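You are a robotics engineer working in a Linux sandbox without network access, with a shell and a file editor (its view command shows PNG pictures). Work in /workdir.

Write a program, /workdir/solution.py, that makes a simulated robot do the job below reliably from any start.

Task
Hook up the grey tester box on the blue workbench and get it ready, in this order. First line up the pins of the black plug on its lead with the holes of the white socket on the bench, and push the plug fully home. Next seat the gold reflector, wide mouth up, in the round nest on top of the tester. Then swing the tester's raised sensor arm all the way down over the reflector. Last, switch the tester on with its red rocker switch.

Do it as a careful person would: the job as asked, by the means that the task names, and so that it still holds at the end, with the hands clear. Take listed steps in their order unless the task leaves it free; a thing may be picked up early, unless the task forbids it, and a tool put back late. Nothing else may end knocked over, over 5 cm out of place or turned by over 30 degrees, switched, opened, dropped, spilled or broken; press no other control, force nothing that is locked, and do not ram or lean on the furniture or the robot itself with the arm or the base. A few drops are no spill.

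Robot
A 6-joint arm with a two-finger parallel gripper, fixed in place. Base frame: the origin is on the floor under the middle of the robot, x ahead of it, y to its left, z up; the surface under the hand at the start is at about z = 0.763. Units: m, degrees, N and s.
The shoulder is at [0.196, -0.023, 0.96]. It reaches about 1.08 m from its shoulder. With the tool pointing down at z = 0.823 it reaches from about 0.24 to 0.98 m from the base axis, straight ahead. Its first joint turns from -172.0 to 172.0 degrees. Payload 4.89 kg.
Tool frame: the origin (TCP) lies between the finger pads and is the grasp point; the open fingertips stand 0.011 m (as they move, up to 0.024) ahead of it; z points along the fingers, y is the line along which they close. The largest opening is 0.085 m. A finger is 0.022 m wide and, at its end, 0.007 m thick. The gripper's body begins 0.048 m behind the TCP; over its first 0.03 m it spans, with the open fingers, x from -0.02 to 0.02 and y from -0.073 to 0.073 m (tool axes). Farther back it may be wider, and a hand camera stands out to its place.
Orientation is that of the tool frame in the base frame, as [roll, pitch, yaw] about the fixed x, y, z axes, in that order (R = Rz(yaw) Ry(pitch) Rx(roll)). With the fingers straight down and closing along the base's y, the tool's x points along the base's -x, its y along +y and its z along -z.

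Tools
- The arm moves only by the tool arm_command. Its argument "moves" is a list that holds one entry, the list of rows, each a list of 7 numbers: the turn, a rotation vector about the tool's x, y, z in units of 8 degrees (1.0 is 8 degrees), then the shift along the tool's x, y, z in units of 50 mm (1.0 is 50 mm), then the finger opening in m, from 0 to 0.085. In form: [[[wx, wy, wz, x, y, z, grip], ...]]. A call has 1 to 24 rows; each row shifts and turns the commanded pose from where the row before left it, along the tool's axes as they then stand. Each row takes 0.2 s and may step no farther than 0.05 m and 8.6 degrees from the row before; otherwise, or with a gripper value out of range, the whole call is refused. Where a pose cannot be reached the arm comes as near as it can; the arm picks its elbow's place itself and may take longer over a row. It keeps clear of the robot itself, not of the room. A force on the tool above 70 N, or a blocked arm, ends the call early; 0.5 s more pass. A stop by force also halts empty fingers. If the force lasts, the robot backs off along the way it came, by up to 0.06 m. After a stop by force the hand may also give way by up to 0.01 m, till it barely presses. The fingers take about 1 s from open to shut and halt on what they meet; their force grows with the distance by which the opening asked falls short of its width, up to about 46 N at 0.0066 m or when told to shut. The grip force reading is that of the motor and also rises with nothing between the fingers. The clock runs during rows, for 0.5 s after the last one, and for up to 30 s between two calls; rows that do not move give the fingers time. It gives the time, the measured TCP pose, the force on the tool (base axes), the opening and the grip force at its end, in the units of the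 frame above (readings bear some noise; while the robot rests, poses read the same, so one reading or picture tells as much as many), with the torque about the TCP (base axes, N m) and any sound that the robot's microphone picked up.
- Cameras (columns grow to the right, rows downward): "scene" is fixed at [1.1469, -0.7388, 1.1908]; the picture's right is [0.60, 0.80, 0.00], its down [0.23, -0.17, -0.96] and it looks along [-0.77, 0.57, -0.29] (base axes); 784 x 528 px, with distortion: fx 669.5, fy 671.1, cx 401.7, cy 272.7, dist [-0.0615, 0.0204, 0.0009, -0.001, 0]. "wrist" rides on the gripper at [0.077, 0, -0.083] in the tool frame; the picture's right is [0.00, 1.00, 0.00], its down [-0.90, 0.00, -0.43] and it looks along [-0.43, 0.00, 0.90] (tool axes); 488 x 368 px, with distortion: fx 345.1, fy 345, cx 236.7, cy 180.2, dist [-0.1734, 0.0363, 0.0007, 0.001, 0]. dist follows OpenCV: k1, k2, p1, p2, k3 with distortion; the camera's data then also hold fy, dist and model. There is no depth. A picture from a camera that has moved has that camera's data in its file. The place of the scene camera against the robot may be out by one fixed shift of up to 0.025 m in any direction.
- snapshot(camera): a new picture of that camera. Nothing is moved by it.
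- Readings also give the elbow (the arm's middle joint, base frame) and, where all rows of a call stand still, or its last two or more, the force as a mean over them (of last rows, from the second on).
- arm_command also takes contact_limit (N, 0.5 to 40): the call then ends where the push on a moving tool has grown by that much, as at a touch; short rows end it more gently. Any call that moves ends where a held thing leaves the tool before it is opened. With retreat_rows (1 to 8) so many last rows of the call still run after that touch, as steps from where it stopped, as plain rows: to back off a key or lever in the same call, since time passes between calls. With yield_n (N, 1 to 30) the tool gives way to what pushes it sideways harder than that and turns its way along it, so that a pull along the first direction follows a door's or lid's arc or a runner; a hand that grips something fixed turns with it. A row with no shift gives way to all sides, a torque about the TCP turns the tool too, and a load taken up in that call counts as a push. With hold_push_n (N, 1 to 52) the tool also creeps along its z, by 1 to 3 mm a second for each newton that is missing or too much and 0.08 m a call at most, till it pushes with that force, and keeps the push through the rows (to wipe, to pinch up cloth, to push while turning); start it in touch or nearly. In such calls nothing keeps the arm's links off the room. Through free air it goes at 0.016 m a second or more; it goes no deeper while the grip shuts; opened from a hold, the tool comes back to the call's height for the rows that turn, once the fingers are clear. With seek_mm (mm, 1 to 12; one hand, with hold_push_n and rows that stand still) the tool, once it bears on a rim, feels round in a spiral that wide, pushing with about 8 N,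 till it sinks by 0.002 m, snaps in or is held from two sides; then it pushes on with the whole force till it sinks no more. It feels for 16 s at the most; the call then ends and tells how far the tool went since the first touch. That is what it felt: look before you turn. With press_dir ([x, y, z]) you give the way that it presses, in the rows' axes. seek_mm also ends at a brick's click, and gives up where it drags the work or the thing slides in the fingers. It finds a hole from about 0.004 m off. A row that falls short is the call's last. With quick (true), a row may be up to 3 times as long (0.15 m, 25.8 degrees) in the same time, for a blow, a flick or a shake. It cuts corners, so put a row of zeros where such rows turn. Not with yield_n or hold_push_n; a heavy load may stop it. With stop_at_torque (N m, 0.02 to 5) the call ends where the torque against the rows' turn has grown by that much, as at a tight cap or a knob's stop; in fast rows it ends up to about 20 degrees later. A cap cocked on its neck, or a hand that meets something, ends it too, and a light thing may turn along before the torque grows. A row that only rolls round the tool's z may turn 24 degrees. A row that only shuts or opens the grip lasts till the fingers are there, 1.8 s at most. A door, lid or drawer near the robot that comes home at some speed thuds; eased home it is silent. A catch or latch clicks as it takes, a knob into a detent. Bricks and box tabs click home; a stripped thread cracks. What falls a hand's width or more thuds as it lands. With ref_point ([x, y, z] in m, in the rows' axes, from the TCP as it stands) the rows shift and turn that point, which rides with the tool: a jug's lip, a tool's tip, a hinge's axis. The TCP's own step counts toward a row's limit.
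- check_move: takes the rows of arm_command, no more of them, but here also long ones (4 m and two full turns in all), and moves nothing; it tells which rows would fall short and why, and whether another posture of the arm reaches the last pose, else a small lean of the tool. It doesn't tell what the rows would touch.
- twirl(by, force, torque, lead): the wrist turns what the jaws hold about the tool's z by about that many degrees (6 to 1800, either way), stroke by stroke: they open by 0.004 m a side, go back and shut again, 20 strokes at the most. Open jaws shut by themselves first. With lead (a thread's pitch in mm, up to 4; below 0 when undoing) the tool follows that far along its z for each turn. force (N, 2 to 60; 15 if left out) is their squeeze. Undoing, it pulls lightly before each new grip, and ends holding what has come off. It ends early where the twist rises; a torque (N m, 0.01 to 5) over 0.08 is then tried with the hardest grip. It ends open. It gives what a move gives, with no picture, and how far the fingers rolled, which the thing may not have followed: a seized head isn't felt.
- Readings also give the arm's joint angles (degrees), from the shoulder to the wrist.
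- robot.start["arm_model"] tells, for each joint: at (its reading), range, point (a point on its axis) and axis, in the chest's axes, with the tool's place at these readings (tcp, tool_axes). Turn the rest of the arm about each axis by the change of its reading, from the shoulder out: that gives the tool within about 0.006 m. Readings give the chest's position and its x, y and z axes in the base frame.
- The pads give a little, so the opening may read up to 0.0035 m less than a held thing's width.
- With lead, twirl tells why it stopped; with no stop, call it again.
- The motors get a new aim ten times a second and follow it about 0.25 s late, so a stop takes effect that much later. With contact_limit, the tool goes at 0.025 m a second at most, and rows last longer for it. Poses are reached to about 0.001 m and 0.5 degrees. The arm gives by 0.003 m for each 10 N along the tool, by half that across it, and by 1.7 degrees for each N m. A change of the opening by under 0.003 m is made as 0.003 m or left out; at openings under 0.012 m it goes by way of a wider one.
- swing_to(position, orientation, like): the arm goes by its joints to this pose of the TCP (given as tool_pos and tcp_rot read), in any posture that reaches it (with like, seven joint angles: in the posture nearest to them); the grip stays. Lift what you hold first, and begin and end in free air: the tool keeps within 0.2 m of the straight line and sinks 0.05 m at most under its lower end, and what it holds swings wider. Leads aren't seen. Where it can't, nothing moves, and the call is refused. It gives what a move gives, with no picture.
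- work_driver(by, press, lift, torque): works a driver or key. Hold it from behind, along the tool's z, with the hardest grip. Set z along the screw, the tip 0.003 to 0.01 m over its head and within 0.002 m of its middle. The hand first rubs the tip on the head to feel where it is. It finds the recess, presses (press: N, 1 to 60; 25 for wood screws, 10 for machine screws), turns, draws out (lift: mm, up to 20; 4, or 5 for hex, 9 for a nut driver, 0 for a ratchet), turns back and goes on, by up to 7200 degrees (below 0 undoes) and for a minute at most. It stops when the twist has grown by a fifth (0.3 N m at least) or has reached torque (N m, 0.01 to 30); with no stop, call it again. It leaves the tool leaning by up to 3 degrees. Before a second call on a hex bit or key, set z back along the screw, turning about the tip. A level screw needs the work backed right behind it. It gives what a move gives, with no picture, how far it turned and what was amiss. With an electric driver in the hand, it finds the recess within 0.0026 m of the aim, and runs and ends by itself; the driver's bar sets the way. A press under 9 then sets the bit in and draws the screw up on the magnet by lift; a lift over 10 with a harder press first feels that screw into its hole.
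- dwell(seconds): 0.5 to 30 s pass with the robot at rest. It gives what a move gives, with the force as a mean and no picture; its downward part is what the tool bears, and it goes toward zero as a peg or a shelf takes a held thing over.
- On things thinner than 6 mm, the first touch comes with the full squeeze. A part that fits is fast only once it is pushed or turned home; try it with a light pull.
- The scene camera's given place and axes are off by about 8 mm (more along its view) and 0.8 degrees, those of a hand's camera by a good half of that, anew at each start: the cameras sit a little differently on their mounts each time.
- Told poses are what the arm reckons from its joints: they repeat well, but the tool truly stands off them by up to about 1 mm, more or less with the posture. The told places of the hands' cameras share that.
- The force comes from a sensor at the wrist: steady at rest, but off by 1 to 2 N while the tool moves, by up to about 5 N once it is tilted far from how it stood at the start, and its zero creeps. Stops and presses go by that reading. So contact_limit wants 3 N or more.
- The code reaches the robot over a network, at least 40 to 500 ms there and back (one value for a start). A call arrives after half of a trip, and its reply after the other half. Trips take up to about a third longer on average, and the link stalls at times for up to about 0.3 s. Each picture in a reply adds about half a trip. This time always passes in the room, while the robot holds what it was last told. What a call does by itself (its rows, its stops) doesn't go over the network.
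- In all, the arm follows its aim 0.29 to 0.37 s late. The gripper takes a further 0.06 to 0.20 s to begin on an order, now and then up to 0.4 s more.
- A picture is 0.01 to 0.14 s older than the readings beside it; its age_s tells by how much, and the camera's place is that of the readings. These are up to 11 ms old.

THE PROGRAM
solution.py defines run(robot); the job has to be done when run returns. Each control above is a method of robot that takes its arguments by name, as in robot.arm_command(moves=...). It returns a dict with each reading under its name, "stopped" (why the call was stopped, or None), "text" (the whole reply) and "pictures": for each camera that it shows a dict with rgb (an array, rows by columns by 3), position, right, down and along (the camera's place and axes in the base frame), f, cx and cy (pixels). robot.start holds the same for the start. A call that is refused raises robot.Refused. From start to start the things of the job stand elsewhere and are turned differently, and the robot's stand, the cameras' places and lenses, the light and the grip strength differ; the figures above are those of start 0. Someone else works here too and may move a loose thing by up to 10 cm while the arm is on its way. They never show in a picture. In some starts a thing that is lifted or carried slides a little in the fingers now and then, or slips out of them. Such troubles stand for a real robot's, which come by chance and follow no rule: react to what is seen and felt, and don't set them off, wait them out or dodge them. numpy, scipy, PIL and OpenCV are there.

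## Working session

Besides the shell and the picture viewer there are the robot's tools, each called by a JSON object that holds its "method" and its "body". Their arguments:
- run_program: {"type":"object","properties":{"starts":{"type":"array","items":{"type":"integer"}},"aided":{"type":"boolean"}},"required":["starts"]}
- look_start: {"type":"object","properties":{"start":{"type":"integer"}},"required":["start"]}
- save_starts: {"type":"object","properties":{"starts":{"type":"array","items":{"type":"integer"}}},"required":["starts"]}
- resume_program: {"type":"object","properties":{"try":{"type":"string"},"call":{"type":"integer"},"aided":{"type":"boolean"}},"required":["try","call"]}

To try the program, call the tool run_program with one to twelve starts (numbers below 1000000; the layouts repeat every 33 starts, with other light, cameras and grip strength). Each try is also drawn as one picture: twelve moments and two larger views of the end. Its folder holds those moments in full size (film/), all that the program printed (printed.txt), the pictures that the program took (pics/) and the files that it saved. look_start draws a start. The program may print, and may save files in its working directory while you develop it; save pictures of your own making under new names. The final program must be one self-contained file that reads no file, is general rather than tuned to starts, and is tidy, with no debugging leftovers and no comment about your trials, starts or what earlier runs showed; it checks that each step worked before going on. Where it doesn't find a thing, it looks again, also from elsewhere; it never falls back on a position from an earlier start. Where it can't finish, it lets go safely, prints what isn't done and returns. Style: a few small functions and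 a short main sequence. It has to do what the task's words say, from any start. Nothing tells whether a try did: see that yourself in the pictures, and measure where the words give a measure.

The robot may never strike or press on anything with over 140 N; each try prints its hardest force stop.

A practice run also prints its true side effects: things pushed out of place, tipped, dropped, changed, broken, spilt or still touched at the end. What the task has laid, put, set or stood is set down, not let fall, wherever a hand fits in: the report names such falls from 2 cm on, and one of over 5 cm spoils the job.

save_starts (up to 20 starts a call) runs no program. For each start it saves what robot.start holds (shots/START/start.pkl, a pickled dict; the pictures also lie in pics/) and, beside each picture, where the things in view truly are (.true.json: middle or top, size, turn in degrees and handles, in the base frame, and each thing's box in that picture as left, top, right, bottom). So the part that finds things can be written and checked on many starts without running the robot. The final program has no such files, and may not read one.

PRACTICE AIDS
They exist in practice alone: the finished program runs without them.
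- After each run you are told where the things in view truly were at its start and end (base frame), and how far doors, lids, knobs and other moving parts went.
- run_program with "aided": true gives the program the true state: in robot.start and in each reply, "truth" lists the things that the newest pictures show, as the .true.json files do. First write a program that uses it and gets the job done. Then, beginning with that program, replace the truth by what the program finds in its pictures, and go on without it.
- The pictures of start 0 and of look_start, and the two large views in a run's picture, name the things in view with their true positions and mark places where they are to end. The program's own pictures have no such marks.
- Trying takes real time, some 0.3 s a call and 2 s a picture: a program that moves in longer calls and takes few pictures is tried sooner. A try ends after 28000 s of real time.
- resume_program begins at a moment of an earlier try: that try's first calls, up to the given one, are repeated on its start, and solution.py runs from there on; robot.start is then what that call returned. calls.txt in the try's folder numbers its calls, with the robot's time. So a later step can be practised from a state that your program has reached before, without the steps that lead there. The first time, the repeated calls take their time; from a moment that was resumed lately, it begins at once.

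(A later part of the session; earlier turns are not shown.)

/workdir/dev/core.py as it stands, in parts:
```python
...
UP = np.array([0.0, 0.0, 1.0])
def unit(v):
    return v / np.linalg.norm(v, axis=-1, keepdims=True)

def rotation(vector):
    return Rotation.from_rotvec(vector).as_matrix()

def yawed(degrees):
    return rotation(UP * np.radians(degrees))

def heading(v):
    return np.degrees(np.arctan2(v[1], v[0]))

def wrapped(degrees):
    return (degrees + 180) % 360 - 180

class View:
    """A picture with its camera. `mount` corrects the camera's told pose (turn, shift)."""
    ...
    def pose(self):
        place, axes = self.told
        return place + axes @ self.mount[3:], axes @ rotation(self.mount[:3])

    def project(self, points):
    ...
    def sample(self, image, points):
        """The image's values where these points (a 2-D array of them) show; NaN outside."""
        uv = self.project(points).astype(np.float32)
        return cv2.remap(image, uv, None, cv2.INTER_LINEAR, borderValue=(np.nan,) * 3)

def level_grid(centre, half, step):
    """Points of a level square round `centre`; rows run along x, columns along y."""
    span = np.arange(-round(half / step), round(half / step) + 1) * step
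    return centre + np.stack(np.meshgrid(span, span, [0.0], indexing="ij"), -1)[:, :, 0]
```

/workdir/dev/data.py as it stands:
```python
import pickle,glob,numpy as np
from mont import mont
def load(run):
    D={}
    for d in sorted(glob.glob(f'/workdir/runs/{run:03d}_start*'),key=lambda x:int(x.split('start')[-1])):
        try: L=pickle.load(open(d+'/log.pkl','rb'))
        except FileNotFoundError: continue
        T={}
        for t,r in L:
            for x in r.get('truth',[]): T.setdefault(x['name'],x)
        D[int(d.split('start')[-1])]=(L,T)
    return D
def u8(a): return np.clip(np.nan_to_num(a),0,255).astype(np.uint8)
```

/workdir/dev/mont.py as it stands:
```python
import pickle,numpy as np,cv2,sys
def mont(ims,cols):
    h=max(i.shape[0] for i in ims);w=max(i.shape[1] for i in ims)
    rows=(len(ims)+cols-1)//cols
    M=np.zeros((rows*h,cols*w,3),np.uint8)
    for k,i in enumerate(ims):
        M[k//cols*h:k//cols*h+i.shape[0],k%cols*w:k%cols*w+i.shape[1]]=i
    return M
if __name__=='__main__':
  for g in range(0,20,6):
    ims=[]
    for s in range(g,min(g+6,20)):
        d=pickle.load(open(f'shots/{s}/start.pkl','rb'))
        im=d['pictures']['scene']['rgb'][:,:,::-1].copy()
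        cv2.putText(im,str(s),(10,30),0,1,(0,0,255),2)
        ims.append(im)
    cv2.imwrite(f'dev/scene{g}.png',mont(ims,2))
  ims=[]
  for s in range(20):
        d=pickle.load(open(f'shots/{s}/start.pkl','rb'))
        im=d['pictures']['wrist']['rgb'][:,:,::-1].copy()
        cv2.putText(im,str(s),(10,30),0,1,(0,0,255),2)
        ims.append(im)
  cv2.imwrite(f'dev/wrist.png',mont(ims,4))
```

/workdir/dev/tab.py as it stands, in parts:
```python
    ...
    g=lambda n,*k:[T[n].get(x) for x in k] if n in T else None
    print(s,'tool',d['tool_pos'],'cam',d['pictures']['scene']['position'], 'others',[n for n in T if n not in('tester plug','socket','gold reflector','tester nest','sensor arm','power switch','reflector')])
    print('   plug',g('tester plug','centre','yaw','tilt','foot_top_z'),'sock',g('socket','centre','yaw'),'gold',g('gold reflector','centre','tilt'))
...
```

```bash
cd /workdir/dev; cat > marks.py <<'E'
from core import *

def blurred(image, sigma):
    """Gaussian blur that leaves out NaN (unseen) pixels."""
    seen = np.isfinite(image).astype(np.float32)
    total = cv2.GaussianBlur(np.nan_to_num(image), (0, 0), sigma)
    out = total / np.maximum(cv2.GaussianBlur(seen, (0, 0), sigma), 1e-6)
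    return np.where(seen > 0, out, np.nan)

def spots(score, grid, size, least):
    """Centres and strengths of round spots, `size` cells in radius, that stand out in `score`."""
    contrast = np.nan_to_num(blurred(score, size / 2) - blurred(score, size * 2))
    tops = (contrast == ndimage.maximum_filter(contrast, int(3 * size))) & (contrast > least)
    found, reach = [], int(round(2 * size))
    for i, j in sorted(np.argwhere(tops), key=lambda ij: -contrast[tuple(ij)])[:40]:
        window = np.s_[max(i - reach, 0):i + reach + 1, max(j - reach, 0):j + reach + 1]
        patch = score[window]
        if np.isnan(patch).any():
            continue
        patch = cv2.GaussianBlur(patch, (0, 0), size / 6)
        floor = np.median(np.r_[patch[0], patch[-1], patch[:, 0], patch[:, -1]])
        weight = np.clip((patch - floor) / max(np.percentile(patch, 95) - floor, 1e-6) - 0.3, 0, 0.3)
        found.append((np.tensordot(weight, grid[window], 2) / max(weight.sum(), 1e-9), contrast[i, j]))
    return found

def tester_marks(view, centre, half):
    step = 0.001 if half < 0.2 else 0.002
    grid = level_grid(centre, half, step)
    r, g, b = np.moveaxis(np.log(view.sample(view.rgb, grid) + 12), -1, 0)
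    return (spots(r - g, grid, 0.010 / step, 0.15), spots(2 * g - r - b, grid, 0.008 / step, 0.2),
            spots(r - b, grid, 0.006 / step, 0.1))

def hole_marks(view, centre, half):
    step = 0.0004 if half < 0.05 else 0.001
    grid = level_grid(centre, half, step)
    grey = np.log(view.sample(view.rgb, grid).mean(-1) + 12)
    return spots(-grey, grid, 0.003 / step, 0.02)
E
cat > t1.py <<'E'
from marks import *; from data import *
np.set_printoptions(precision=2,suppress=True,linewidth=200)
D=load(6); out={}; rel=[]
for s,(L,T) in D.items():
    nest=np.array(T['tester nest']['top']); sock=np.array(T['socket']['centre'])+UP*0.011; Q=yawed(T['socket']['yaw'])
    P0=np.array([T['power switch']['centre'],T['test button']['centre'],nest-UP*0.008,sock+Q@[0.0095,0,0],sock-Q@[0.0095,0,0]])
    m=np.zeros(6); V=[View(r['pictures']['wrist'],m) for t,r in L[1:9]]; obs=[]; st=[]
    for k,v in enumerate(V):
        if k<4:
            for j,c in enumerate(tester_marks(v,nest+Q@[0.06,-0.03,0],0.11)):
                c=[x for x in c if np.linalg.norm(x[0]-P0[j])<0.02]
                if c and k>0: obs.append((k,j,v.project(c[0][0]))); st.append(c[0][1])
        else:
            c=hole_marks(v,sock,0.035)[:2]; c.sort(key=lambda x:-x[0]@Q[:,0])
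            for j in (0,1): obs.append((k,3+j,v.project(c[j][0]))); st.append(c[j][1])
    def res(x):
        m[:]=x[:6]; P=x[6:].reshape(-1,3)
        return np.r_[np.concatenate([V[k].project(P[j])-uv for k,j,uv in obs])/0.3,x[:3]/0.008,x[3:6]/0.004]
    f=least_squares(res,np.r_[np.zeros(6),P0.ravel()],x_scale=0.001); r=res(f.x); P=f.x[6:].reshape(-1,3)
    sd=np.sqrt(np.diag(np.linalg.inv(f.jac.T@f.jac)))
    print(s,len(obs),'rms',round(np.sqrt(np.mean(r[:-6]**2))*0.3,2),'mount',np.degrees(m[:3]),m[3:]*1000,'sock err',(P[3:].mean(0)-sock)*1000,'gap %.2f'%(np.linalg.norm(P[3]-P[4])*1000),'yaw %.1f'%(heading(P[3]-P[4])-T['socket']['yaw']),'nest',(P[2]-nest)*1000, 'minst',np.min(st).round(2))
    Q=yawed(heading(P[3:].mean(0)-P[2])-7.53)
    out[s]=m.copy(); rel.append((P-P[2])@Q*1000)
print(np.degrees(sd[:3]),sd[3:]*1000); print(np.mean(rel,0),np.std(rel,0))
pickle.dump(out,open('mounts.pkl','wb'))
E
python3 t1.py
```

```text
0 17 rms 6.6 mount [  1.55   0.49 -10.06] [ -4.67 -29.7   21.13] sock err [ -1.03  -0.45 -86.4 ] gap 46.65 yaw -7.2 nest [ -5.98 -17.39 -91.88] minst 0.43
1 17 rms 6.45 mount [ 1.94  0.37 -9.54] [ -1.3  -27.1   17.39] sock err [ -1.94   0.61 -82.7 ] gap 46.45 yaw -7.8 nest [ -6.02 -14.41 -87.02] minst 0.38
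2 17 rms 0.08 mount [-0.3   0.58  0.  ] [-3.15  2.59  1.17] sock err [ 0.32 -0.17  0.46] gap 19.46 yaw 0.2 nest [-0.35 -0.12  0.98] minst 0.43
3 17 rms 11.75 mount [-0.78 -1.97 13.  ] [ 12.29 -14.39 -35.17] sock err [  2.82   2.28 -26.77] gap 65.75 yaw 0.5 nest [-14.3    9.57 -16.04] minst 0.4
4 17 rms 5.34 mount [-0.23  0.33  6.66] [-0.86 25.6  22.94] sock err [ 0.37  1.07 45.51] gap 22.45 yaw 3.2 nest [ 7.6  11.86 40.49] minst 0.36
6 17 rms 9.01 mount [-2.42 -0.73 15.64] [  7.77 -29.54  88.65] sock err [ -1.19  -1.08 -62.36] gap 30.69 yaw -4.9 nest [  0.99  17.57 -54.73] minst 0.4
7 17 rms 4.57 mount [-1.51  0.21 -6.48] [ -3.1  -14.28  91.04] sock err [ -1.89  -2.41 -12.17] gap 16.01 yaw 0.6 nest [17.1   2.3  -8.01] minst 0.38
8 17 rms 6.36 mount [22.75  1.35 -9.46] [   2.88  216.91 -293.09] sock err [ -11.72   -7.64 -200.9 ] gap 748.07 yaw 8.4 nest [ -253.4   -200.69 -1398.73] minst 0.5
9 17 rms 5.5 mount [  2.99   2.25 -16.28] [ -8.82 -10.59   7.88] sock err [ -2.66  -4.5  -23.96] gap 32.75 yaw 10.2 nest [  5.96 -19.95 -64.86] minst 0.5
10 17 rms 4.75 mount [ 2.   -0.61  1.16] [ -1.14   4.79 161.28] sock err [0.06 0.95 7.79] gap 2.11 yaw 2.3 nest [28.31 13.62  6.35] minst 0.39
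14 17 rms 0.09 mount [0.1  0.51 0.09] [ 0.83 -2.95  1.02] sock err [0.6  0.62 0.85] gap 19.49 yaw -0.4 nest [-0.5  -0.54  0.73] minst 0.38
18 17 rms 0.07 mount [0.17 0.2  0.02] [-1.87 -2.38 -0.96] sock err [-0.09  1.02  0.99] gap 18.62 yaw -0.1 nest [1.05 0.6  0.67] minst 0.42
[0.09 0.04 0.42] [0.19 0.44 3.67 0.48 0.4  0.78 0.8  0.54 0.8  0.69 0.52 0.8  0.18 0.18 0.53 0.17 0.15 0.53]
[[108.14 -67.23  39.44]
 [170.02 -67.85 -10.12]
 [  0.     0.     0.  ]
 [479.63  62.39 129.09]
 [456.11  61.3   70.3 ]] [[120.36  40.61 112.82]
 [193.11  43.08  45.11]
 [  0.     0.     0.  ]
 [ 91.87  13.59 434.03]
 [ 77.93   8.95 227.35]]
```

```bash
cd /workdir/dev; python3 - <<'E'
s=open('t1.py').read()
s=s.replace("c=hole_marks(v,sock,0.035)[:2];","c=[x for x in hole_marks(v,sock,0.035) if np.linalg.norm(x[0]-sock)<0.021][:2];")
open('t1.py','w').write(s)
E
python3 t1.py
```

```text
0 17 rms 0.15 mount [-0.16  0.41  0.06] [-4.35 -1.72  0.99] sock err [-0.56 -0.73 -0.67] gap 19.75 yaw -0.2 nest [-1.96 -0.68 -0.72] minst 0.43
1 17 rms 0.11 mount [0.32 0.3  0.21] [-1.36  0.46  0.73] sock err [-1.07  0.24  0.84] gap 19.15 yaw -0.3 nest [-0.67  1.27  0.95] minst 0.37
2 17 rms 0.08 mount [-0.3   0.58  0.  ] [-3.15  2.59  1.17] sock err [ 0.32 -0.17  0.46] gap 19.46 yaw 0.2 nest [-0.35 -0.12  0.98] minst 0.43
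3 17 rms 0.16 mount [0.06 0.07 0.13] [ 1.06 -3.41 -1.28] sock err [0.09 0.47 1.06] gap 18.19 yaw 0.3 nest [0.83 0.4  0.77] minst 0.37
4 17 rms 0.08 mount [-0.77  0.32  0.1 ] [0.52 5.62 0.46] sock err [ 0.35  0.85 -1.53] gap 18.91 yaw -0.7 nest [ 0.25  0.7  -1.3 ] minst 0.35
6 17 rms 0.08 mount [-0.23  0.21 -0.03] [ 4.04  3.02 -0.61] sock err [0.17 0.2  0.21] gap 18.89 yaw -0.1 nest [0.71 0.33 0.61] minst 0.2
7 17 rms 0.15 mount [-0.15 -0.07  0.02] [-0.91 -6.43 -1.18] sock err [-0.61 -0.63 -0.08] gap 18.38 yaw 0.5 nest [ 0.55 -0.43  0.43] minst 0.3
8 17 rms 0.1 mount [ 0.33 -0.4  -0.08] [-0.92  3.79  0.9 ] sock err [-0.22  0.37  1.99] gap 19.46 yaw -0.3 nest [-0.92 -1.04  1.46] minst 0.35
9 17 rms 0.17 mount [-0.17 -0.1   0.25] [ 1.82 -3.35 -1.74] sock err [0.98 0.36 1.6 ] gap 18.79 yaw 0.3 nest [0.71 0.32 1.68] minst 0.29
10 17 rms 0.15 mount [-0.    0.5  -0.02] [-7.34 -6.66  1.65] sock err [-0.1   0.37  0.55] gap 18.93 yaw 0.2 nest [-0.26 -0.08  0.85] minst 0.35
14 17 rms 0.09 mount [0.1  0.51 0.09] [ 0.83 -2.95  1.02] sock err [0.6  0.62 0.85] gap 19.49 yaw -0.4 nest [-0.5  -0.54  0.73] minst 0.38
18 17 rms 0.07 mount [0.17 0.2  0.02] [-1.87 -2.38 -0.96] sock err [-0.09  1.02  0.99] gap 18.62 yaw -0.1 nest [1.05 0.6  0.67] minst 0.42
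[0.09 0.04 0.42] [0.19 0.44 3.67 0.48 0.4  0.78 0.8  0.54 0.8  0.69 0.52 0.8  0.18 0.18 0.53 0.17 0.15 0.53]
[[ 74.92 -59.54   5.75]
 [116.98 -60.42   4.1 ]
 [  0.     0.     0.  ]
 [454.76  58.83  -3.05]
 [435.76  58.88  -3.09]] [[0.94 0.86 0.2 ]
 [1.49 0.96 0.27]
 [0.   0.   0.  ]
 [0.94 0.1  0.32]
 [0.53 0.1  0.34]]
```

```bash
cd /workdir/dev; echo "print(np.array(rel).reshape(len(rel),-1)[:,[0,1,2,3,4,5,9,10,11,12]])" >> t1.py; python3 t1.py | tail -12; python3 - <<'E'
import json,collections
S=collections.defaultdict(set)
for s in range(20):
    for t in json.load(open(f'../shots/{s}/pics/000_scene.true.json'))['things']:
        if 'size' in t: S[t['name']].add(tuple(t['size']))
print(dict(S))
from marks import *; from data import *
D=load(6); M=pickle.load(open('mounts.pkl','rb')); ims=[]
for s in (0,3,7):
    L,T=D[s]
    for k in (5,6,7,8):
        v=View(L[k][1]['pictures']['wrist'],M[s]); sock=np.array(T['socket']['centre'])+UP*0.011
        im=u8(v.sample(v.rgb,level_grid(sock,0.03,0.00015)))[:,:,::-1].copy()
        c=[x for x in hole_marks(v,sock,0.035) if np.linalg.norm(x[0]-sock)<0.021][:2]
        for p,_ in c:
            q=(p-sock)/0.00015+200; cv2.circle(im,(int(q[1]),int(q[0])),2,(0,0,255),-1)
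        print(s,k,np.linalg.norm(c[0][0]-c[1][0]))
        ims.append(im)
cv2.imwrite('m0.png',mont(ims,4))
E
```

```text
[[ 76.52 -60.9    5.76 119.56 -61.83   3.95 456.3   59.01  -2.92 436.55]
 [ 75.03 -59.89   5.94 117.24 -60.83   4.15 454.43  58.77  -3.09 435.28]
 [ 75.9  -60.18   5.82 118.49 -60.97   4.37 455.55  58.93  -3.43 436.09]
 [ 73.45 -57.96   5.67 114.56 -58.66   4.   453.37  58.72  -2.73 435.18]
 [ 74.19 -59.62   5.79 116.11 -60.76   4.13 454.26  58.71  -3.25 435.35]
 [ 74.71 -58.97   5.83 116.58 -59.73   4.36 454.36  58.78  -3.42 435.47]
 [ 73.67 -58.42   5.46 114.99 -59.26   3.98 453.33  58.7   -3.48 434.95]
 [ 75.68 -60.66   5.74 118.37 -61.8    3.88 456.03  58.94  -2.46 436.57]
 [ 74.85 -59.     5.87 116.67 -59.69   4.35 454.47  58.8   -3.02 435.68]
 [ 75.   -59.28   5.36 116.97 -59.97   3.83 454.96  58.93  -3.25 436.04]
 [ 76.06 -60.39   6.14 118.68 -61.31   4.57 455.82  58.93  -2.86 436.34]
 [ 73.96 -59.22   5.59 115.6  -60.24   3.58 454.21  58.76  -2.65 435.59]]
{'tester plug': {(0.034, 0.036, 0.049)}, 'socket': {(0.084, 0.084, 0.022)}, 'gold reflector': {(0.075, 0.073, 0.047)}, 'tester nest': {(0.037, 0.037)}, 'reflector': {(0.075, 0.073, 0.047)}, 'frosted lens': {(0.075, 0.075, 0.003)}, 'black lens tray': {(0.1, 0.19, 0.018)}, 'grey work tray': {(0.28, 0.19, 0.03)}}
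0 5 0.019390344320037643
0 6 0.01964979120383584
0 7 0.019696861007960583
0 8 0.01971930476409707
3 5 0.01861400317736801
3 6 0.018186502361869132
3 7 0.018385061069514708
3 8 0.018290031163179767
7 5 0.018636948479969176
7 6 0.018165063049860677
7 7 0.01840337472631586
7 8 0.018426854193617007
```

View /workdir/dev/m0.png

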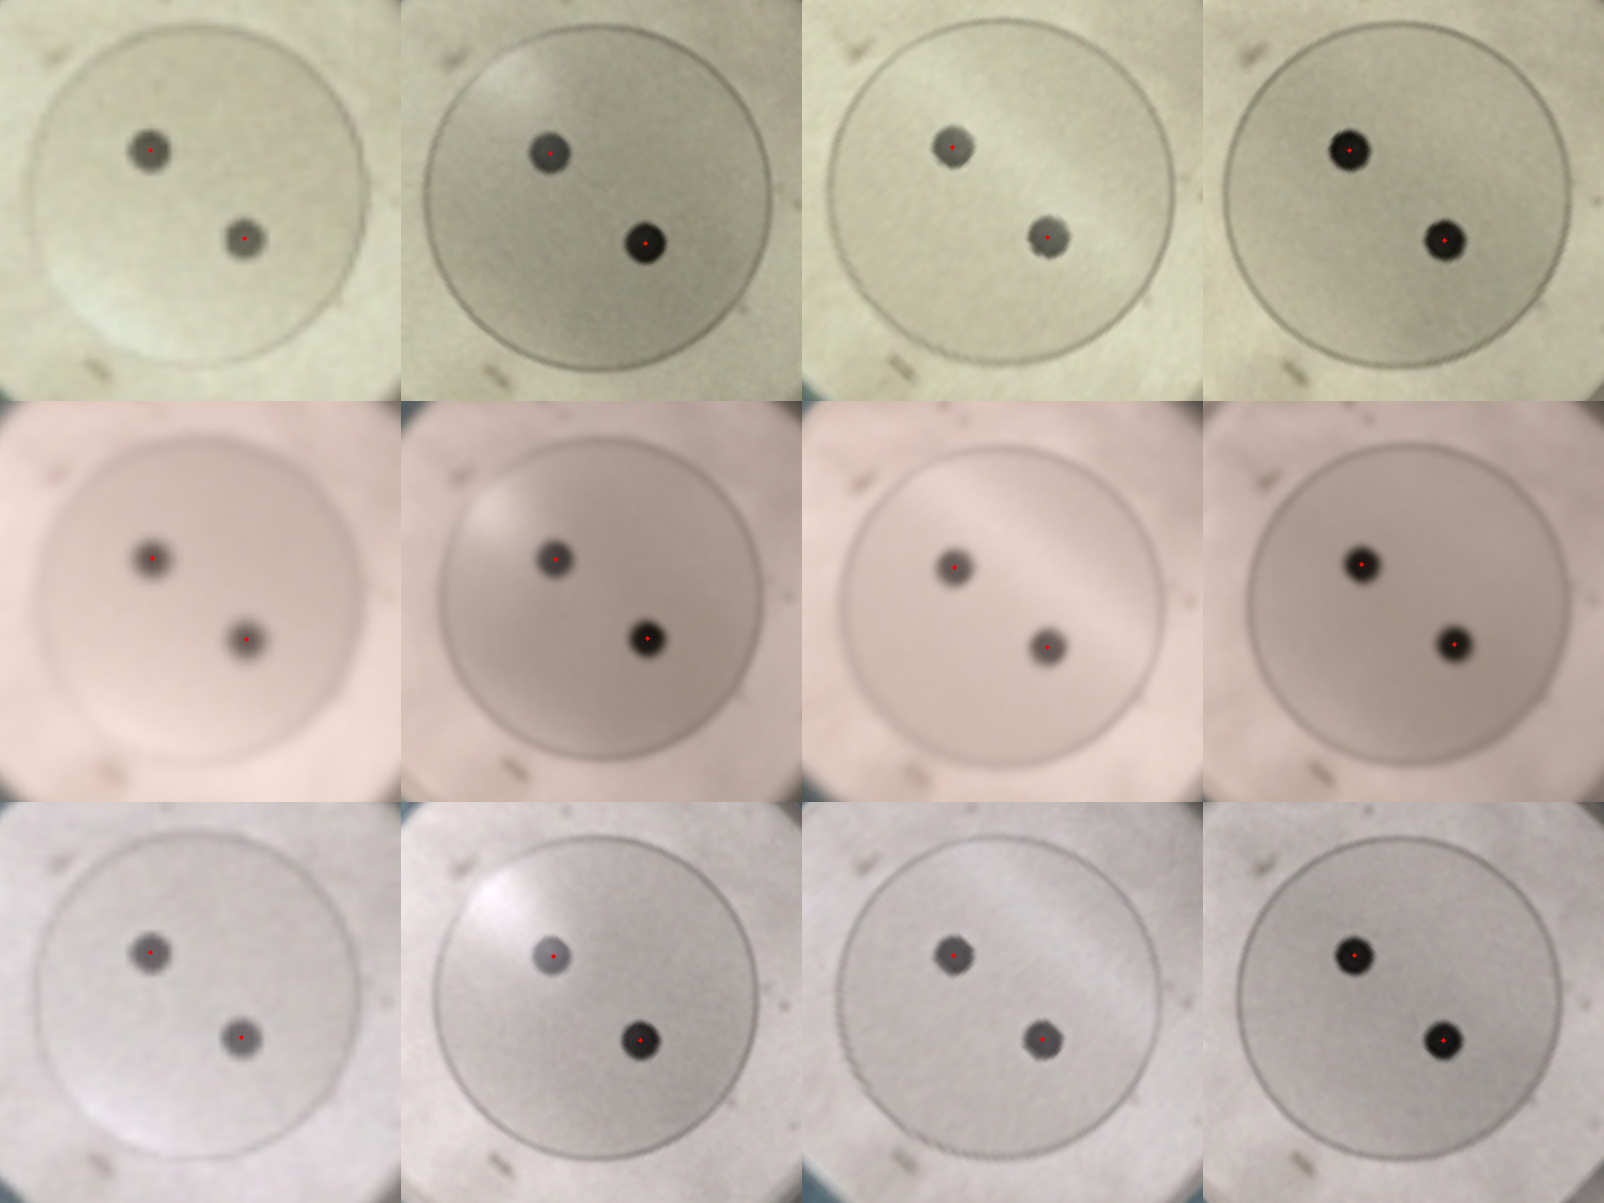

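```bash
cd /workdir/dev; python3 - <<'E'
import json
from marks import *; from data import *
np.set_printoptions(precision=1,suppress=True,linewidth=200)
A=[]
for s in range(20):
    T={t['name']:t for t in json.load(open(f'../shots/{s}/pics/000_scene.true.json'))['things']}
    if 'tester nest' not in T: continue
    n=np.array(T['tester nest']['top']); Q=yawed(heading(np.array(T['socket']['centre'])-n)-7.53)
    A.append((np.array([T['sensor arm']['pivot'],T['sensor arm']['handles'][0],T['sensor arm']['centre'],T['power switch']['pivot'],T['power switch']['centre'],T['socket']['centre'],T['gold reflector']['centre'],T['tester plug']['centre']])-n)@Q*1000)
    yy=heading(Q[:,0])-T['socket']['yaw']
    print(s,A[-1][-2],A[-1][-1],round(yy,1),T['tester plug']['yaw']-T['socket']['yaw'],T['tester plug']['tilt'])
print(np.mean(A,0))
D=load(6); M=pickle.load(open('mounts.pkl','rb'))
L,T=D[9]; n=np.array(T['tester nest']['top']); Q=yawed(T['socket']['yaw'])
v=View(L[3][1]['pictures']['wrist'],M[9])
g=level_grid(np.array([0.05,0.02,0]),0.15,0.0004)@Q.T+n
im=u8(v.sample(v.rgb,g))[:,:,::-1].copy()
for k in range(-100,201,20):
    i=int((k-50+150)/0.4); cv2.line(im,(0,i),(750,i),(0,255,255),1); cv2.putText(im,f'x{k}',(0,i),0,.4,(0,0,255))
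for k in range(-120,171,20):
    j=int((k-20+150)/0.4); cv2.line(im,(j,0),(j,750),(0,255,255),1); cv2.putText(im,f'y{k}',(j,10),0,.4,(0,0,255))
d=pickle.load(open('../shots/6/start.pkl','rb')); T=D[6][1]; n=np.array(T['tester nest']['top']); Q=yawed(T['socket']['yaw'])
v=View(d['pictures']['scene'],np.zeros(6))
a,b=np.meshgrid(np.arange(-0.06,0.24,0.0004),np.arange(0.2,-0.1,-0.0004))
g=np.stack([0*a+0.072,a,b],-1)@Q.T+n
im2=u8(v.sample(v.rgb,g))[:,:,::-1].copy()
for k in range(-100,201,20):
    i=int((200-k)/0.4); cv2.line(im2,(0,i),(750,i),(0,255,255),1); cv2.putText(im2,f'z{k}',(0,i),0,.4,(0,0,255))
for k in range(-60,240,20):
    j=int((k+60)/0.4); cv2.line(im2,(j,0),(j,750),(0,255,255),1); cv2.putText(im2,f'y{k}',(j,10),0,.4,(0,0,255))
cv2.imwrite('m0.png',mont([im,im2],2))
E
```

```text
0 [-93.  379.6 -22. ] [330.8  92.6 -21. ] -0.0 124.0 13
1 [-198.4  297.   -21. ] [305.8  21.8 -20. ] -0.0 -119.0 2
2 [128.9 283.4 -21. ] [239.2 145.3 -21. ] 0.3 133.0 14
3 [-165.   253.9  -21. ] [273.3 139.4 -20. ] 0.2 79.0 0
4 [151.7 341.2 -22. ] [229.6 -55.6 -22. ] -0.1 -166.0 19
5 [ 27.6 315.4 -22. ] [383.1 137.3 -21. ] -0.3 14.0 4
6 [-70. 302. -22.] [196.8   1.6 -21. ] -0.0 -193.0 4
7 [-162.4  375.4  -22. ] [183.8 136.1 -22. ] 0.4 -128.0 16
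8 [101. 367. -21.] [487.2 -36.  -21. ] -0.0 -70.0 13
9 [-203.1  342.4  -22. ] [362.4  53.9 -21. ] 0.5 -1.0 1
10 [-176.3  195.8  -22. ] [204.1 127.2 -21. ] -0.1 -212.0 33
11 [ 75.  368.8 -22. ] [250.3  52.5 -21. ] 0.1 -2.0 4
13 [-60.4 383.3 -22. ] [242.1  29.8 -21. ] 0.0 -72.0 3
14 [ 57.1 362.9 -21. ] [251.9  -2.1 -20. ] -0.2 -183.0 0
15 [-64.  383.5 -22. ] [300.7 -10.  -21. ] -0.3 6.0 1
16 [ 81.4 341.9 -21. ] [267.7 109.3 -20. ] 0.1 -133.0 3
17 [142.3 234.4 -21. ] [286.4  78.7 -20. ] 0.1 19.0 0
18 [-75.9 331.5 -22. ] [196.8 148.2 -21. ] 0.1 126.0 3
19 [-100.3  251.3  -21. ] [297.8 140.5 -20. ] -0.4 -88.0 5
[[ 75.1  51.8 100. ]
 [ 67.8 142.8 133.5]
 [ 69.6 121.3 107.6]
 [ 74.7 -60.    2. ]
 [ 75.1 -59.5   5.4]
 [445.2  58.8 -14. ]
 [-31.8 321.6 -21.6]
 [278.4  69.  -20.8]]
```

View /workdir/dev/m0.png

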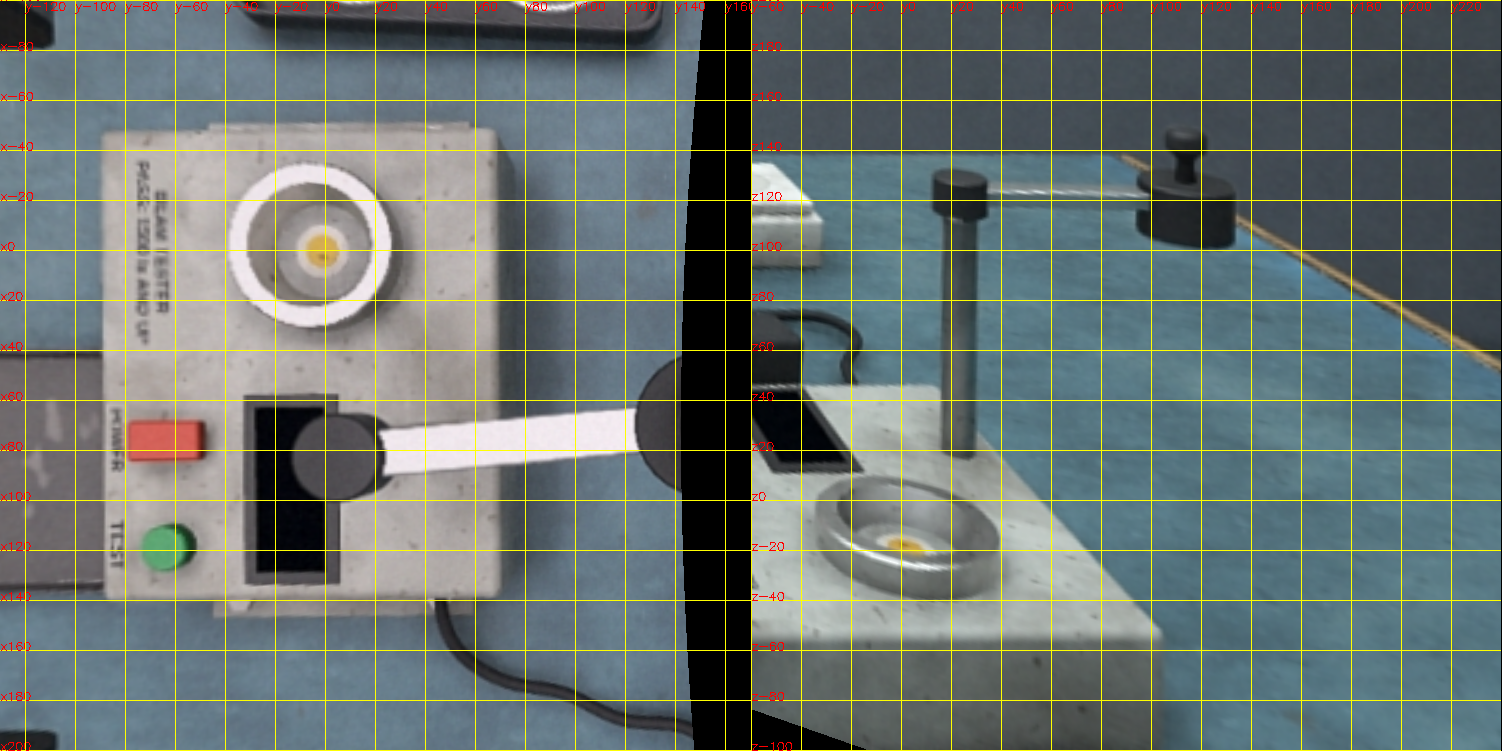

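```bash
cd /workdir/dev; cat > plugfit.py <<'E'
from marks import *
PLUG_HALF = np.array([0.017, 0.018, 0.0152])
PLUG_ROUND = [0.004]
KR=[0.6]
def blueness(view):
    bench = np.median(view.rgb.reshape(-1, 3), 0)
    r, g, b = np.moveaxis(view.rgb / bench, -1, 0)
    return cv2.GaussianBlur(((g + b) / 2 - KR[0]*0.8 * r).astype(np.float32), (0, 0), 0.6)

def plug_outline(view, centre, axes, count=72):
    """Points along the plug's outline as the camera sees it (plug's axes), and their outward normals."""
    eye = (view.pose[0] - centre) @ axes
    sight = unit(eye); e1 = unit(np.cross(sight, [0.31, 0.57, 0.76])); e2 = np.cross(sight, e1)
    t = np.linspace(0, 2 * np.pi, 240, endpoint=False)[:, None]
    side = np.cos(t) * e1 + np.sin(t) * e2
    corners = np.array([[x, y, z] for x in (-1, 1) for y in (-1, 1) for z in (-1, 1)]) * (PLUG_HALF - PLUG_ROUND[0])
    lean = (side @ corners.T + PLUG_ROUND[0]) / ((eye - corners) @ sight)
    normals = unit(side + lean.max(1)[:, None] * sight)
    points = corners[lean.argmax(1)] + normals * PLUG_ROUND[0]
    length = np.r_[0, np.cumsum(np.linalg.norm(np.diff(points, axis=0, append=points[:1]), axis=1))]
    at = np.linspace(0, length[-1], count, endpoint=False)
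    both = np.hstack([points, normals]); both = np.vstack([both, both[:1]])
    both = np.column_stack([np.interp(at, length, column) for column in both.T])
    return both[:, :3], unit(both[:, 3:])

def edge_offsets(view, image, points, normals, reach):
    """How far out along each normal the image brightens most steeply (m), and how steeply."""
    pixel = np.linalg.norm(points.mean(0) - view.pose[0]) / view.focal[0]
    steps = np.arange(-2 * reach - 1, 2 * reach + 2) * pixel / 2
    profile = view.sample(image, points[:, None] + normals[:, None] * steps[:, None])
    slope = np.nan_to_num(profile[:, 2:] - profile[:, :-2])
    bias = np.exp(-0.5 * (steps[1:-1] / (reach * pixel)) ** 2)
    best = np.clip((slope * bias).argmax(1), 1, slope.shape[1] - 2)
    left, top, right = (slope[np.arange(len(best)), best + k] for k in (-1, 0, 1))
    fine = np.clip(0.5 * (right - left) / np.maximum(2 * top - left - right, 1e-6), -1, 1)
    return steps[1:-1][best] + fine * pixel / 2, np.maximum(top, 0), pixel

def fit_outline(views, outline, centre, axes, reaches):
    for reach in reaches:
        rows, gaps, weights = [], [], []
        for view in views:
            points, normals = outline(view, centre, axes)
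            points, normals = points @ axes.T, normals @ axes.T
            gap, steep, pixel = edge_offsets(view, view.edge, centre + points, normals, reach)
            rows.append(np.hstack([normals, np.cross(points, normals)]) / pixel)
            gaps.append(gap / pixel)
            weights.append(np.clip(steep / 0.05, 0, 1))
        rows, gaps, weights = np.vstack(rows), np.concatenate(gaps), np.concatenate(weights)
        step = np.zeros(6)
        for _ in range(4):
            w = weights / (1 + ((gaps - rows @ step) / (0.25 * reach)) ** 2)
            step = np.linalg.solve(rows.T @ (rows * w[:, None]) + np.diag([1e5]*3+[50]*3), rows.T @ (w * gaps))
        centre, axes = centre + step[:3], rotation(step[3:]) @ axes
    return centre, axes, np.mean(weights * np.exp(-0.5 * ((gaps - rows @ step) / 0.5) ** 2))
def draw(v,c,A,h=0.04,out=plug_outline):
    im=cv2.resize(u8(v.rgb)[:,:,::-1],None,fx=4,fy=4,interpolation=cv2.INTER_CUBIC)
    for q in v.project(c+out(v,c,A)[0]@A.T): cv2.circle(im,(int(q[0]*4+2),int(q[1]*4+2)),1,(0,0,255),-1)
    q=(v.project(c)*4).astype(int); n=int(h/np.linalg.norm(c-v.pose[0])*345*4)
    im=cv2.copyMakeBorder(im,n,n,n,n,0); q=np.clip(q,0,[488*4,368*4])
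    return cv2.resize(im[q[1]:q[1]+2*n,q[0]:q[0]+2*n],(300,300),interpolation=cv2.INTER_AREA)
from data import u8
E
cat > t1b.py <<'E'
from marks import *; from data import *
np.set_printoptions(precision=2,suppress=True,linewidth=200)
D=load(6); out={}
MK=np.array([[0.075,-0.0594,0.0057],[0.117,-0.060,0.0041],[0,0,0]]); HO=np.array([[0.0095,0,0],[-0.0095,0,0]])
for s,(L,T) in D.items():
    nest=np.array(T['tester nest']['top']); sock=np.array(T['socket']['centre'])+UP*0.011; y=T['socket']['yaw']; Q=yawed(y)
    pts=lambda x:np.vstack([x[6:9]+MK@yawed(x[9]).T,x[10:13]+HO@yawed(x[13]).T])
    x0=np.r_[np.zeros(6),nest,y,sock,y]; P0=pts(x0)
    m=np.zeros(6); V=[View(r['pictures']['wrist'],m) for t,r in L[1:9]]; obs=[]
    for k,v in enumerate(V):
        if k<4:
            for j,c in enumerate(tester_marks(v,nest+Q@[0.06,-0.03,0],0.11)):
                c=[x for x in c if np.linalg.norm(x[0]-P0[j])<0.02]
                if c and k>0: obs.append((k,j,v.project(c[0][0])))
        else:
            c=[x for x in hole_marks(v,sock,0.035) if np.linalg.norm(x[0]-sock)<0.021][:2]; c.sort(key=lambda x:-x[0]@Q[:,0])
            for j in (0,1): obs.append((k,3+j,v.project(c[j][0])))
    def res(x):
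        m[:]=x[:6]; P=pts(x)
        return np.r_[np.concatenate([V[k].project(P[j])-uv for k,j,uv in obs])/0.3,x[:3]/0.008,x[3:6]/0.004]
    f=least_squares(res,x0,x_scale='jac'); r=res(f.x); x=f.x
    sd=np.sqrt(np.diag(np.linalg.inv(f.jac.T@f.jac)))
    print(s,len(obs),'rms',round(np.sqrt(np.mean(r[:-6]**2))*0.3,2),'mount',np.degrees(m[:3]),m[3:]*1000,'sock',(x[10:13]-sock)*1000,'yaw %.1f %.1f'%(x[9]-y,x[13]-x[9]),'nest',(x[6:9]-nest)*1000)
    out[s]=m.copy()
print(np.degrees(sd[:3]),sd[3:]*1000)
pickle.dump(out,open('mounts.pkl','wb'))
E
python3 t1b.py
cat > t2.py <<'E'
from plugfit import *; from data import *
import sys,time
np.set_printoptions(precision=1,suppress=True,linewidth=200)
D=load(6); M=pickle.load(open('mounts.pkl','rb')); ims=[]; KR[0]=float(sys.argv[1]); PLUG_ROUND[0]=float(sys.argv[2]); sc=[]
for s,(L,T) in D.items():
    V=[View(r['pictures']['wrist'],M[s]) for t,r in L[9:12]]
    for v in V: v.edge=blueness(v)
    t=T['tester plug']; c0=np.array(t['centre'])+UP*0.009; t0=time.time()
    best=max((fit_outline(V,plug_outline,c0,yawed(t['yaw'])@rotation([r,0,0]),(6,5,4,3,3,2,2,2)) for r in (-0.5,-.2,0.2,0.5)),key=lambda x:x[2])
    c,A,q=best; e=Rotation.from_matrix(A).as_euler('xyz',degrees=True); sc.append(q)
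    print(s,'score %.2f'%q,'dc',(c-A[:,2]*0.0093-t['centre'])*1000,'roll,pitch',e[:2],'dyaw %.1f'%wrapped(e[2]-t['yaw']),'tilt %.1f'%np.degrees(np.arccos(A[2,2])),t['tilt'],round(time.time()-t0,2))
    ims+=[draw(v,c,A) for v in V]
print(np.mean(sc))
cv2.imwrite('m0.png',mont(ims,6))
E
python3 t2.py 0.6 0.004; for a in "0.3 0.004" "0.9 0.004" "0.6 0.003" "0.6 0.005"; do python3 t2.py $a | tail -1; done;  python3 t2.py 0.6 0.004 >/dev/null
```

```text
0 17 rms 0.16 mount [-0.18  0.39  0.11] [-4.17 -1.73  8.13] sock [-0.54 -0.71 -0.65] yaw -0.4 0.1 nest [-0.7   0.08 -0.65]
1 17 rms 0.11 mount [0.32 0.3  0.19] [-1.37  0.47  2.08] sock [-1.06  0.24  0.85] yaw -0.3 0.0 nest [-0.42  1.38  1.06]
2 17 rms 0.09 mount [-0.3   0.57 -0.05] [-3.08  2.55  5.38] sock [ 0.32 -0.16  0.49] yaw 0.2 -0.0 nest [0.43 0.19 1.1 ]
3 17 rms 0.16 mount [0.01 0.05 0.1 ] [ 1.22 -3.78 -8.45] sock [0.09 0.48 0.99] yaw 0.4 -0.0 nest [-0.36 -0.29  0.78]
4 17 rms 0.1 mount [-0.76  0.32  0.09] [ 0.54  5.69 -0.67] sock [ 0.35  0.86 -1.55] yaw -0.6 -0.0 nest [ 0.03  0.6  -1.34]
6 17 rms 0.09 mount [-0.22  0.2  -0.06] [ 4.1   3.04 -1.83] sock [0.17 0.2  0.17] yaw 0.1 -0.1 nest [0.48 0.21 0.66]
7 17 rms 0.15 mount [-0.18 -0.08  0.01] [-0.88 -6.77 -6.66] sock [-0.62 -0.65 -0.15] yaw 0.5 0.0 nest [-0.41 -0.91  0.28]
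8 17 rms 0.11 mount [ 0.3  -0.4  -0.05] [-0.93  3.66  5.48] sock [-0.2   0.36  1.99] yaw -0.4 0.0 nest [-0.11 -0.57  1.47]
9 17 rms 0.17 mount [-0.2  -0.11  0.2 ] [ 1.86 -3.48 -3.  ] sock [0.99 0.36 1.54] yaw 0.5 -0.3 nest [0.55 0.21 1.88]
10 17 rms 0.16 mount [-0.01  0.5   0.01] [-7.36 -6.72  1.34] sock [-0.1   0.37  0.53] yaw -0.1 0.2 nest [-0.3  -0.07  0.68]
14 17 rms 0.11 mount [0.11 0.52 0.06] [ 0.74 -2.78  5.75] sock [0.58 0.6  0.91] yaw -0.3 -0.1 nest [ 0.43 -0.12  1.15]
18 17 rms 0.08 mount [0.16 0.2  0.05] [-1.89 -2.48 -4.07] sock [-0.08  1.04  0.97] yaw -0.1 0.0 nest [0.5  0.4  0.49]
[0.08 0.04 0.41] [  0.19   0.44   0.77   0.2    0.44   0.71 415.75   0.07   0.08   0.52 578.86]
0 score 0.53 dc [-0.9 -0.4 -2. ] roll,pitch [12.7 -0.4] dyaw 0.5 tilt 12.7 13 0.04
1 score 0.59 dc [ 0.3  0.7 -0.7] roll,pitch [ 0.6 -2.3] dyaw 0.1 tilt 2.4 2 0.04
2 score 0.46 dc [ 0.  -1.6  0.5] roll,pitch [18.5  1.7] dyaw -0.8 tilt 18.6 14 0.04
3 score 0.52 dc [ 0.3 -0.3 -1.4] roll,pitch [-2.8  3. ] dyaw 1.9 tilt 4.1 0 0.05
4 score 0.59 dc [ 1.3  0.5 -2.6] roll,pitch [-16.4  -1. ] dyaw -0.4 tilt 16.5 19 0.05
6 score 0.53 dc [ 0.7  1.  -0. ] roll,pitch [3.4 5.2] dyaw 2.8 tilt 6.2 4 0.05
7 score 0.47 dc [-0.6 -1.4 -0.4] roll,pitch [14.4 -2. ] dyaw 0.1 tilt 14.5 16 0.05
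8 score 0.45 dc [ 1.1 -1.1 -0.3] roll,pitch [11.1 -2. ] dyaw -1.8 tilt 11.3 13 0.05
9 score 0.54 dc [1.7 0.  1. ] roll,pitch [-0.  -3.2] dyaw 2.1 tilt 3.2 1 0.05
10 score 0.50 dc [-0.9  0.1 -0.7] roll,pitch [29.9 -7. ] dyaw -0.2 tilt 30.6 33 0.05
14 score 0.55 dc [ 0.6  0.4 -0.8] roll,pitch [1.2 3. ] dyaw 1.9 tilt 3.2 0 0.05
18 score 0.49 dc [ 0.9 -0.8  0.1] roll,pitch [3.6 4.1] dyaw -1.5 tilt 5.4 3 0.05
0.5203285115567247
0.532496713217466
0.4496274555127577
0.44685428944450684
0.6669063507810326
```

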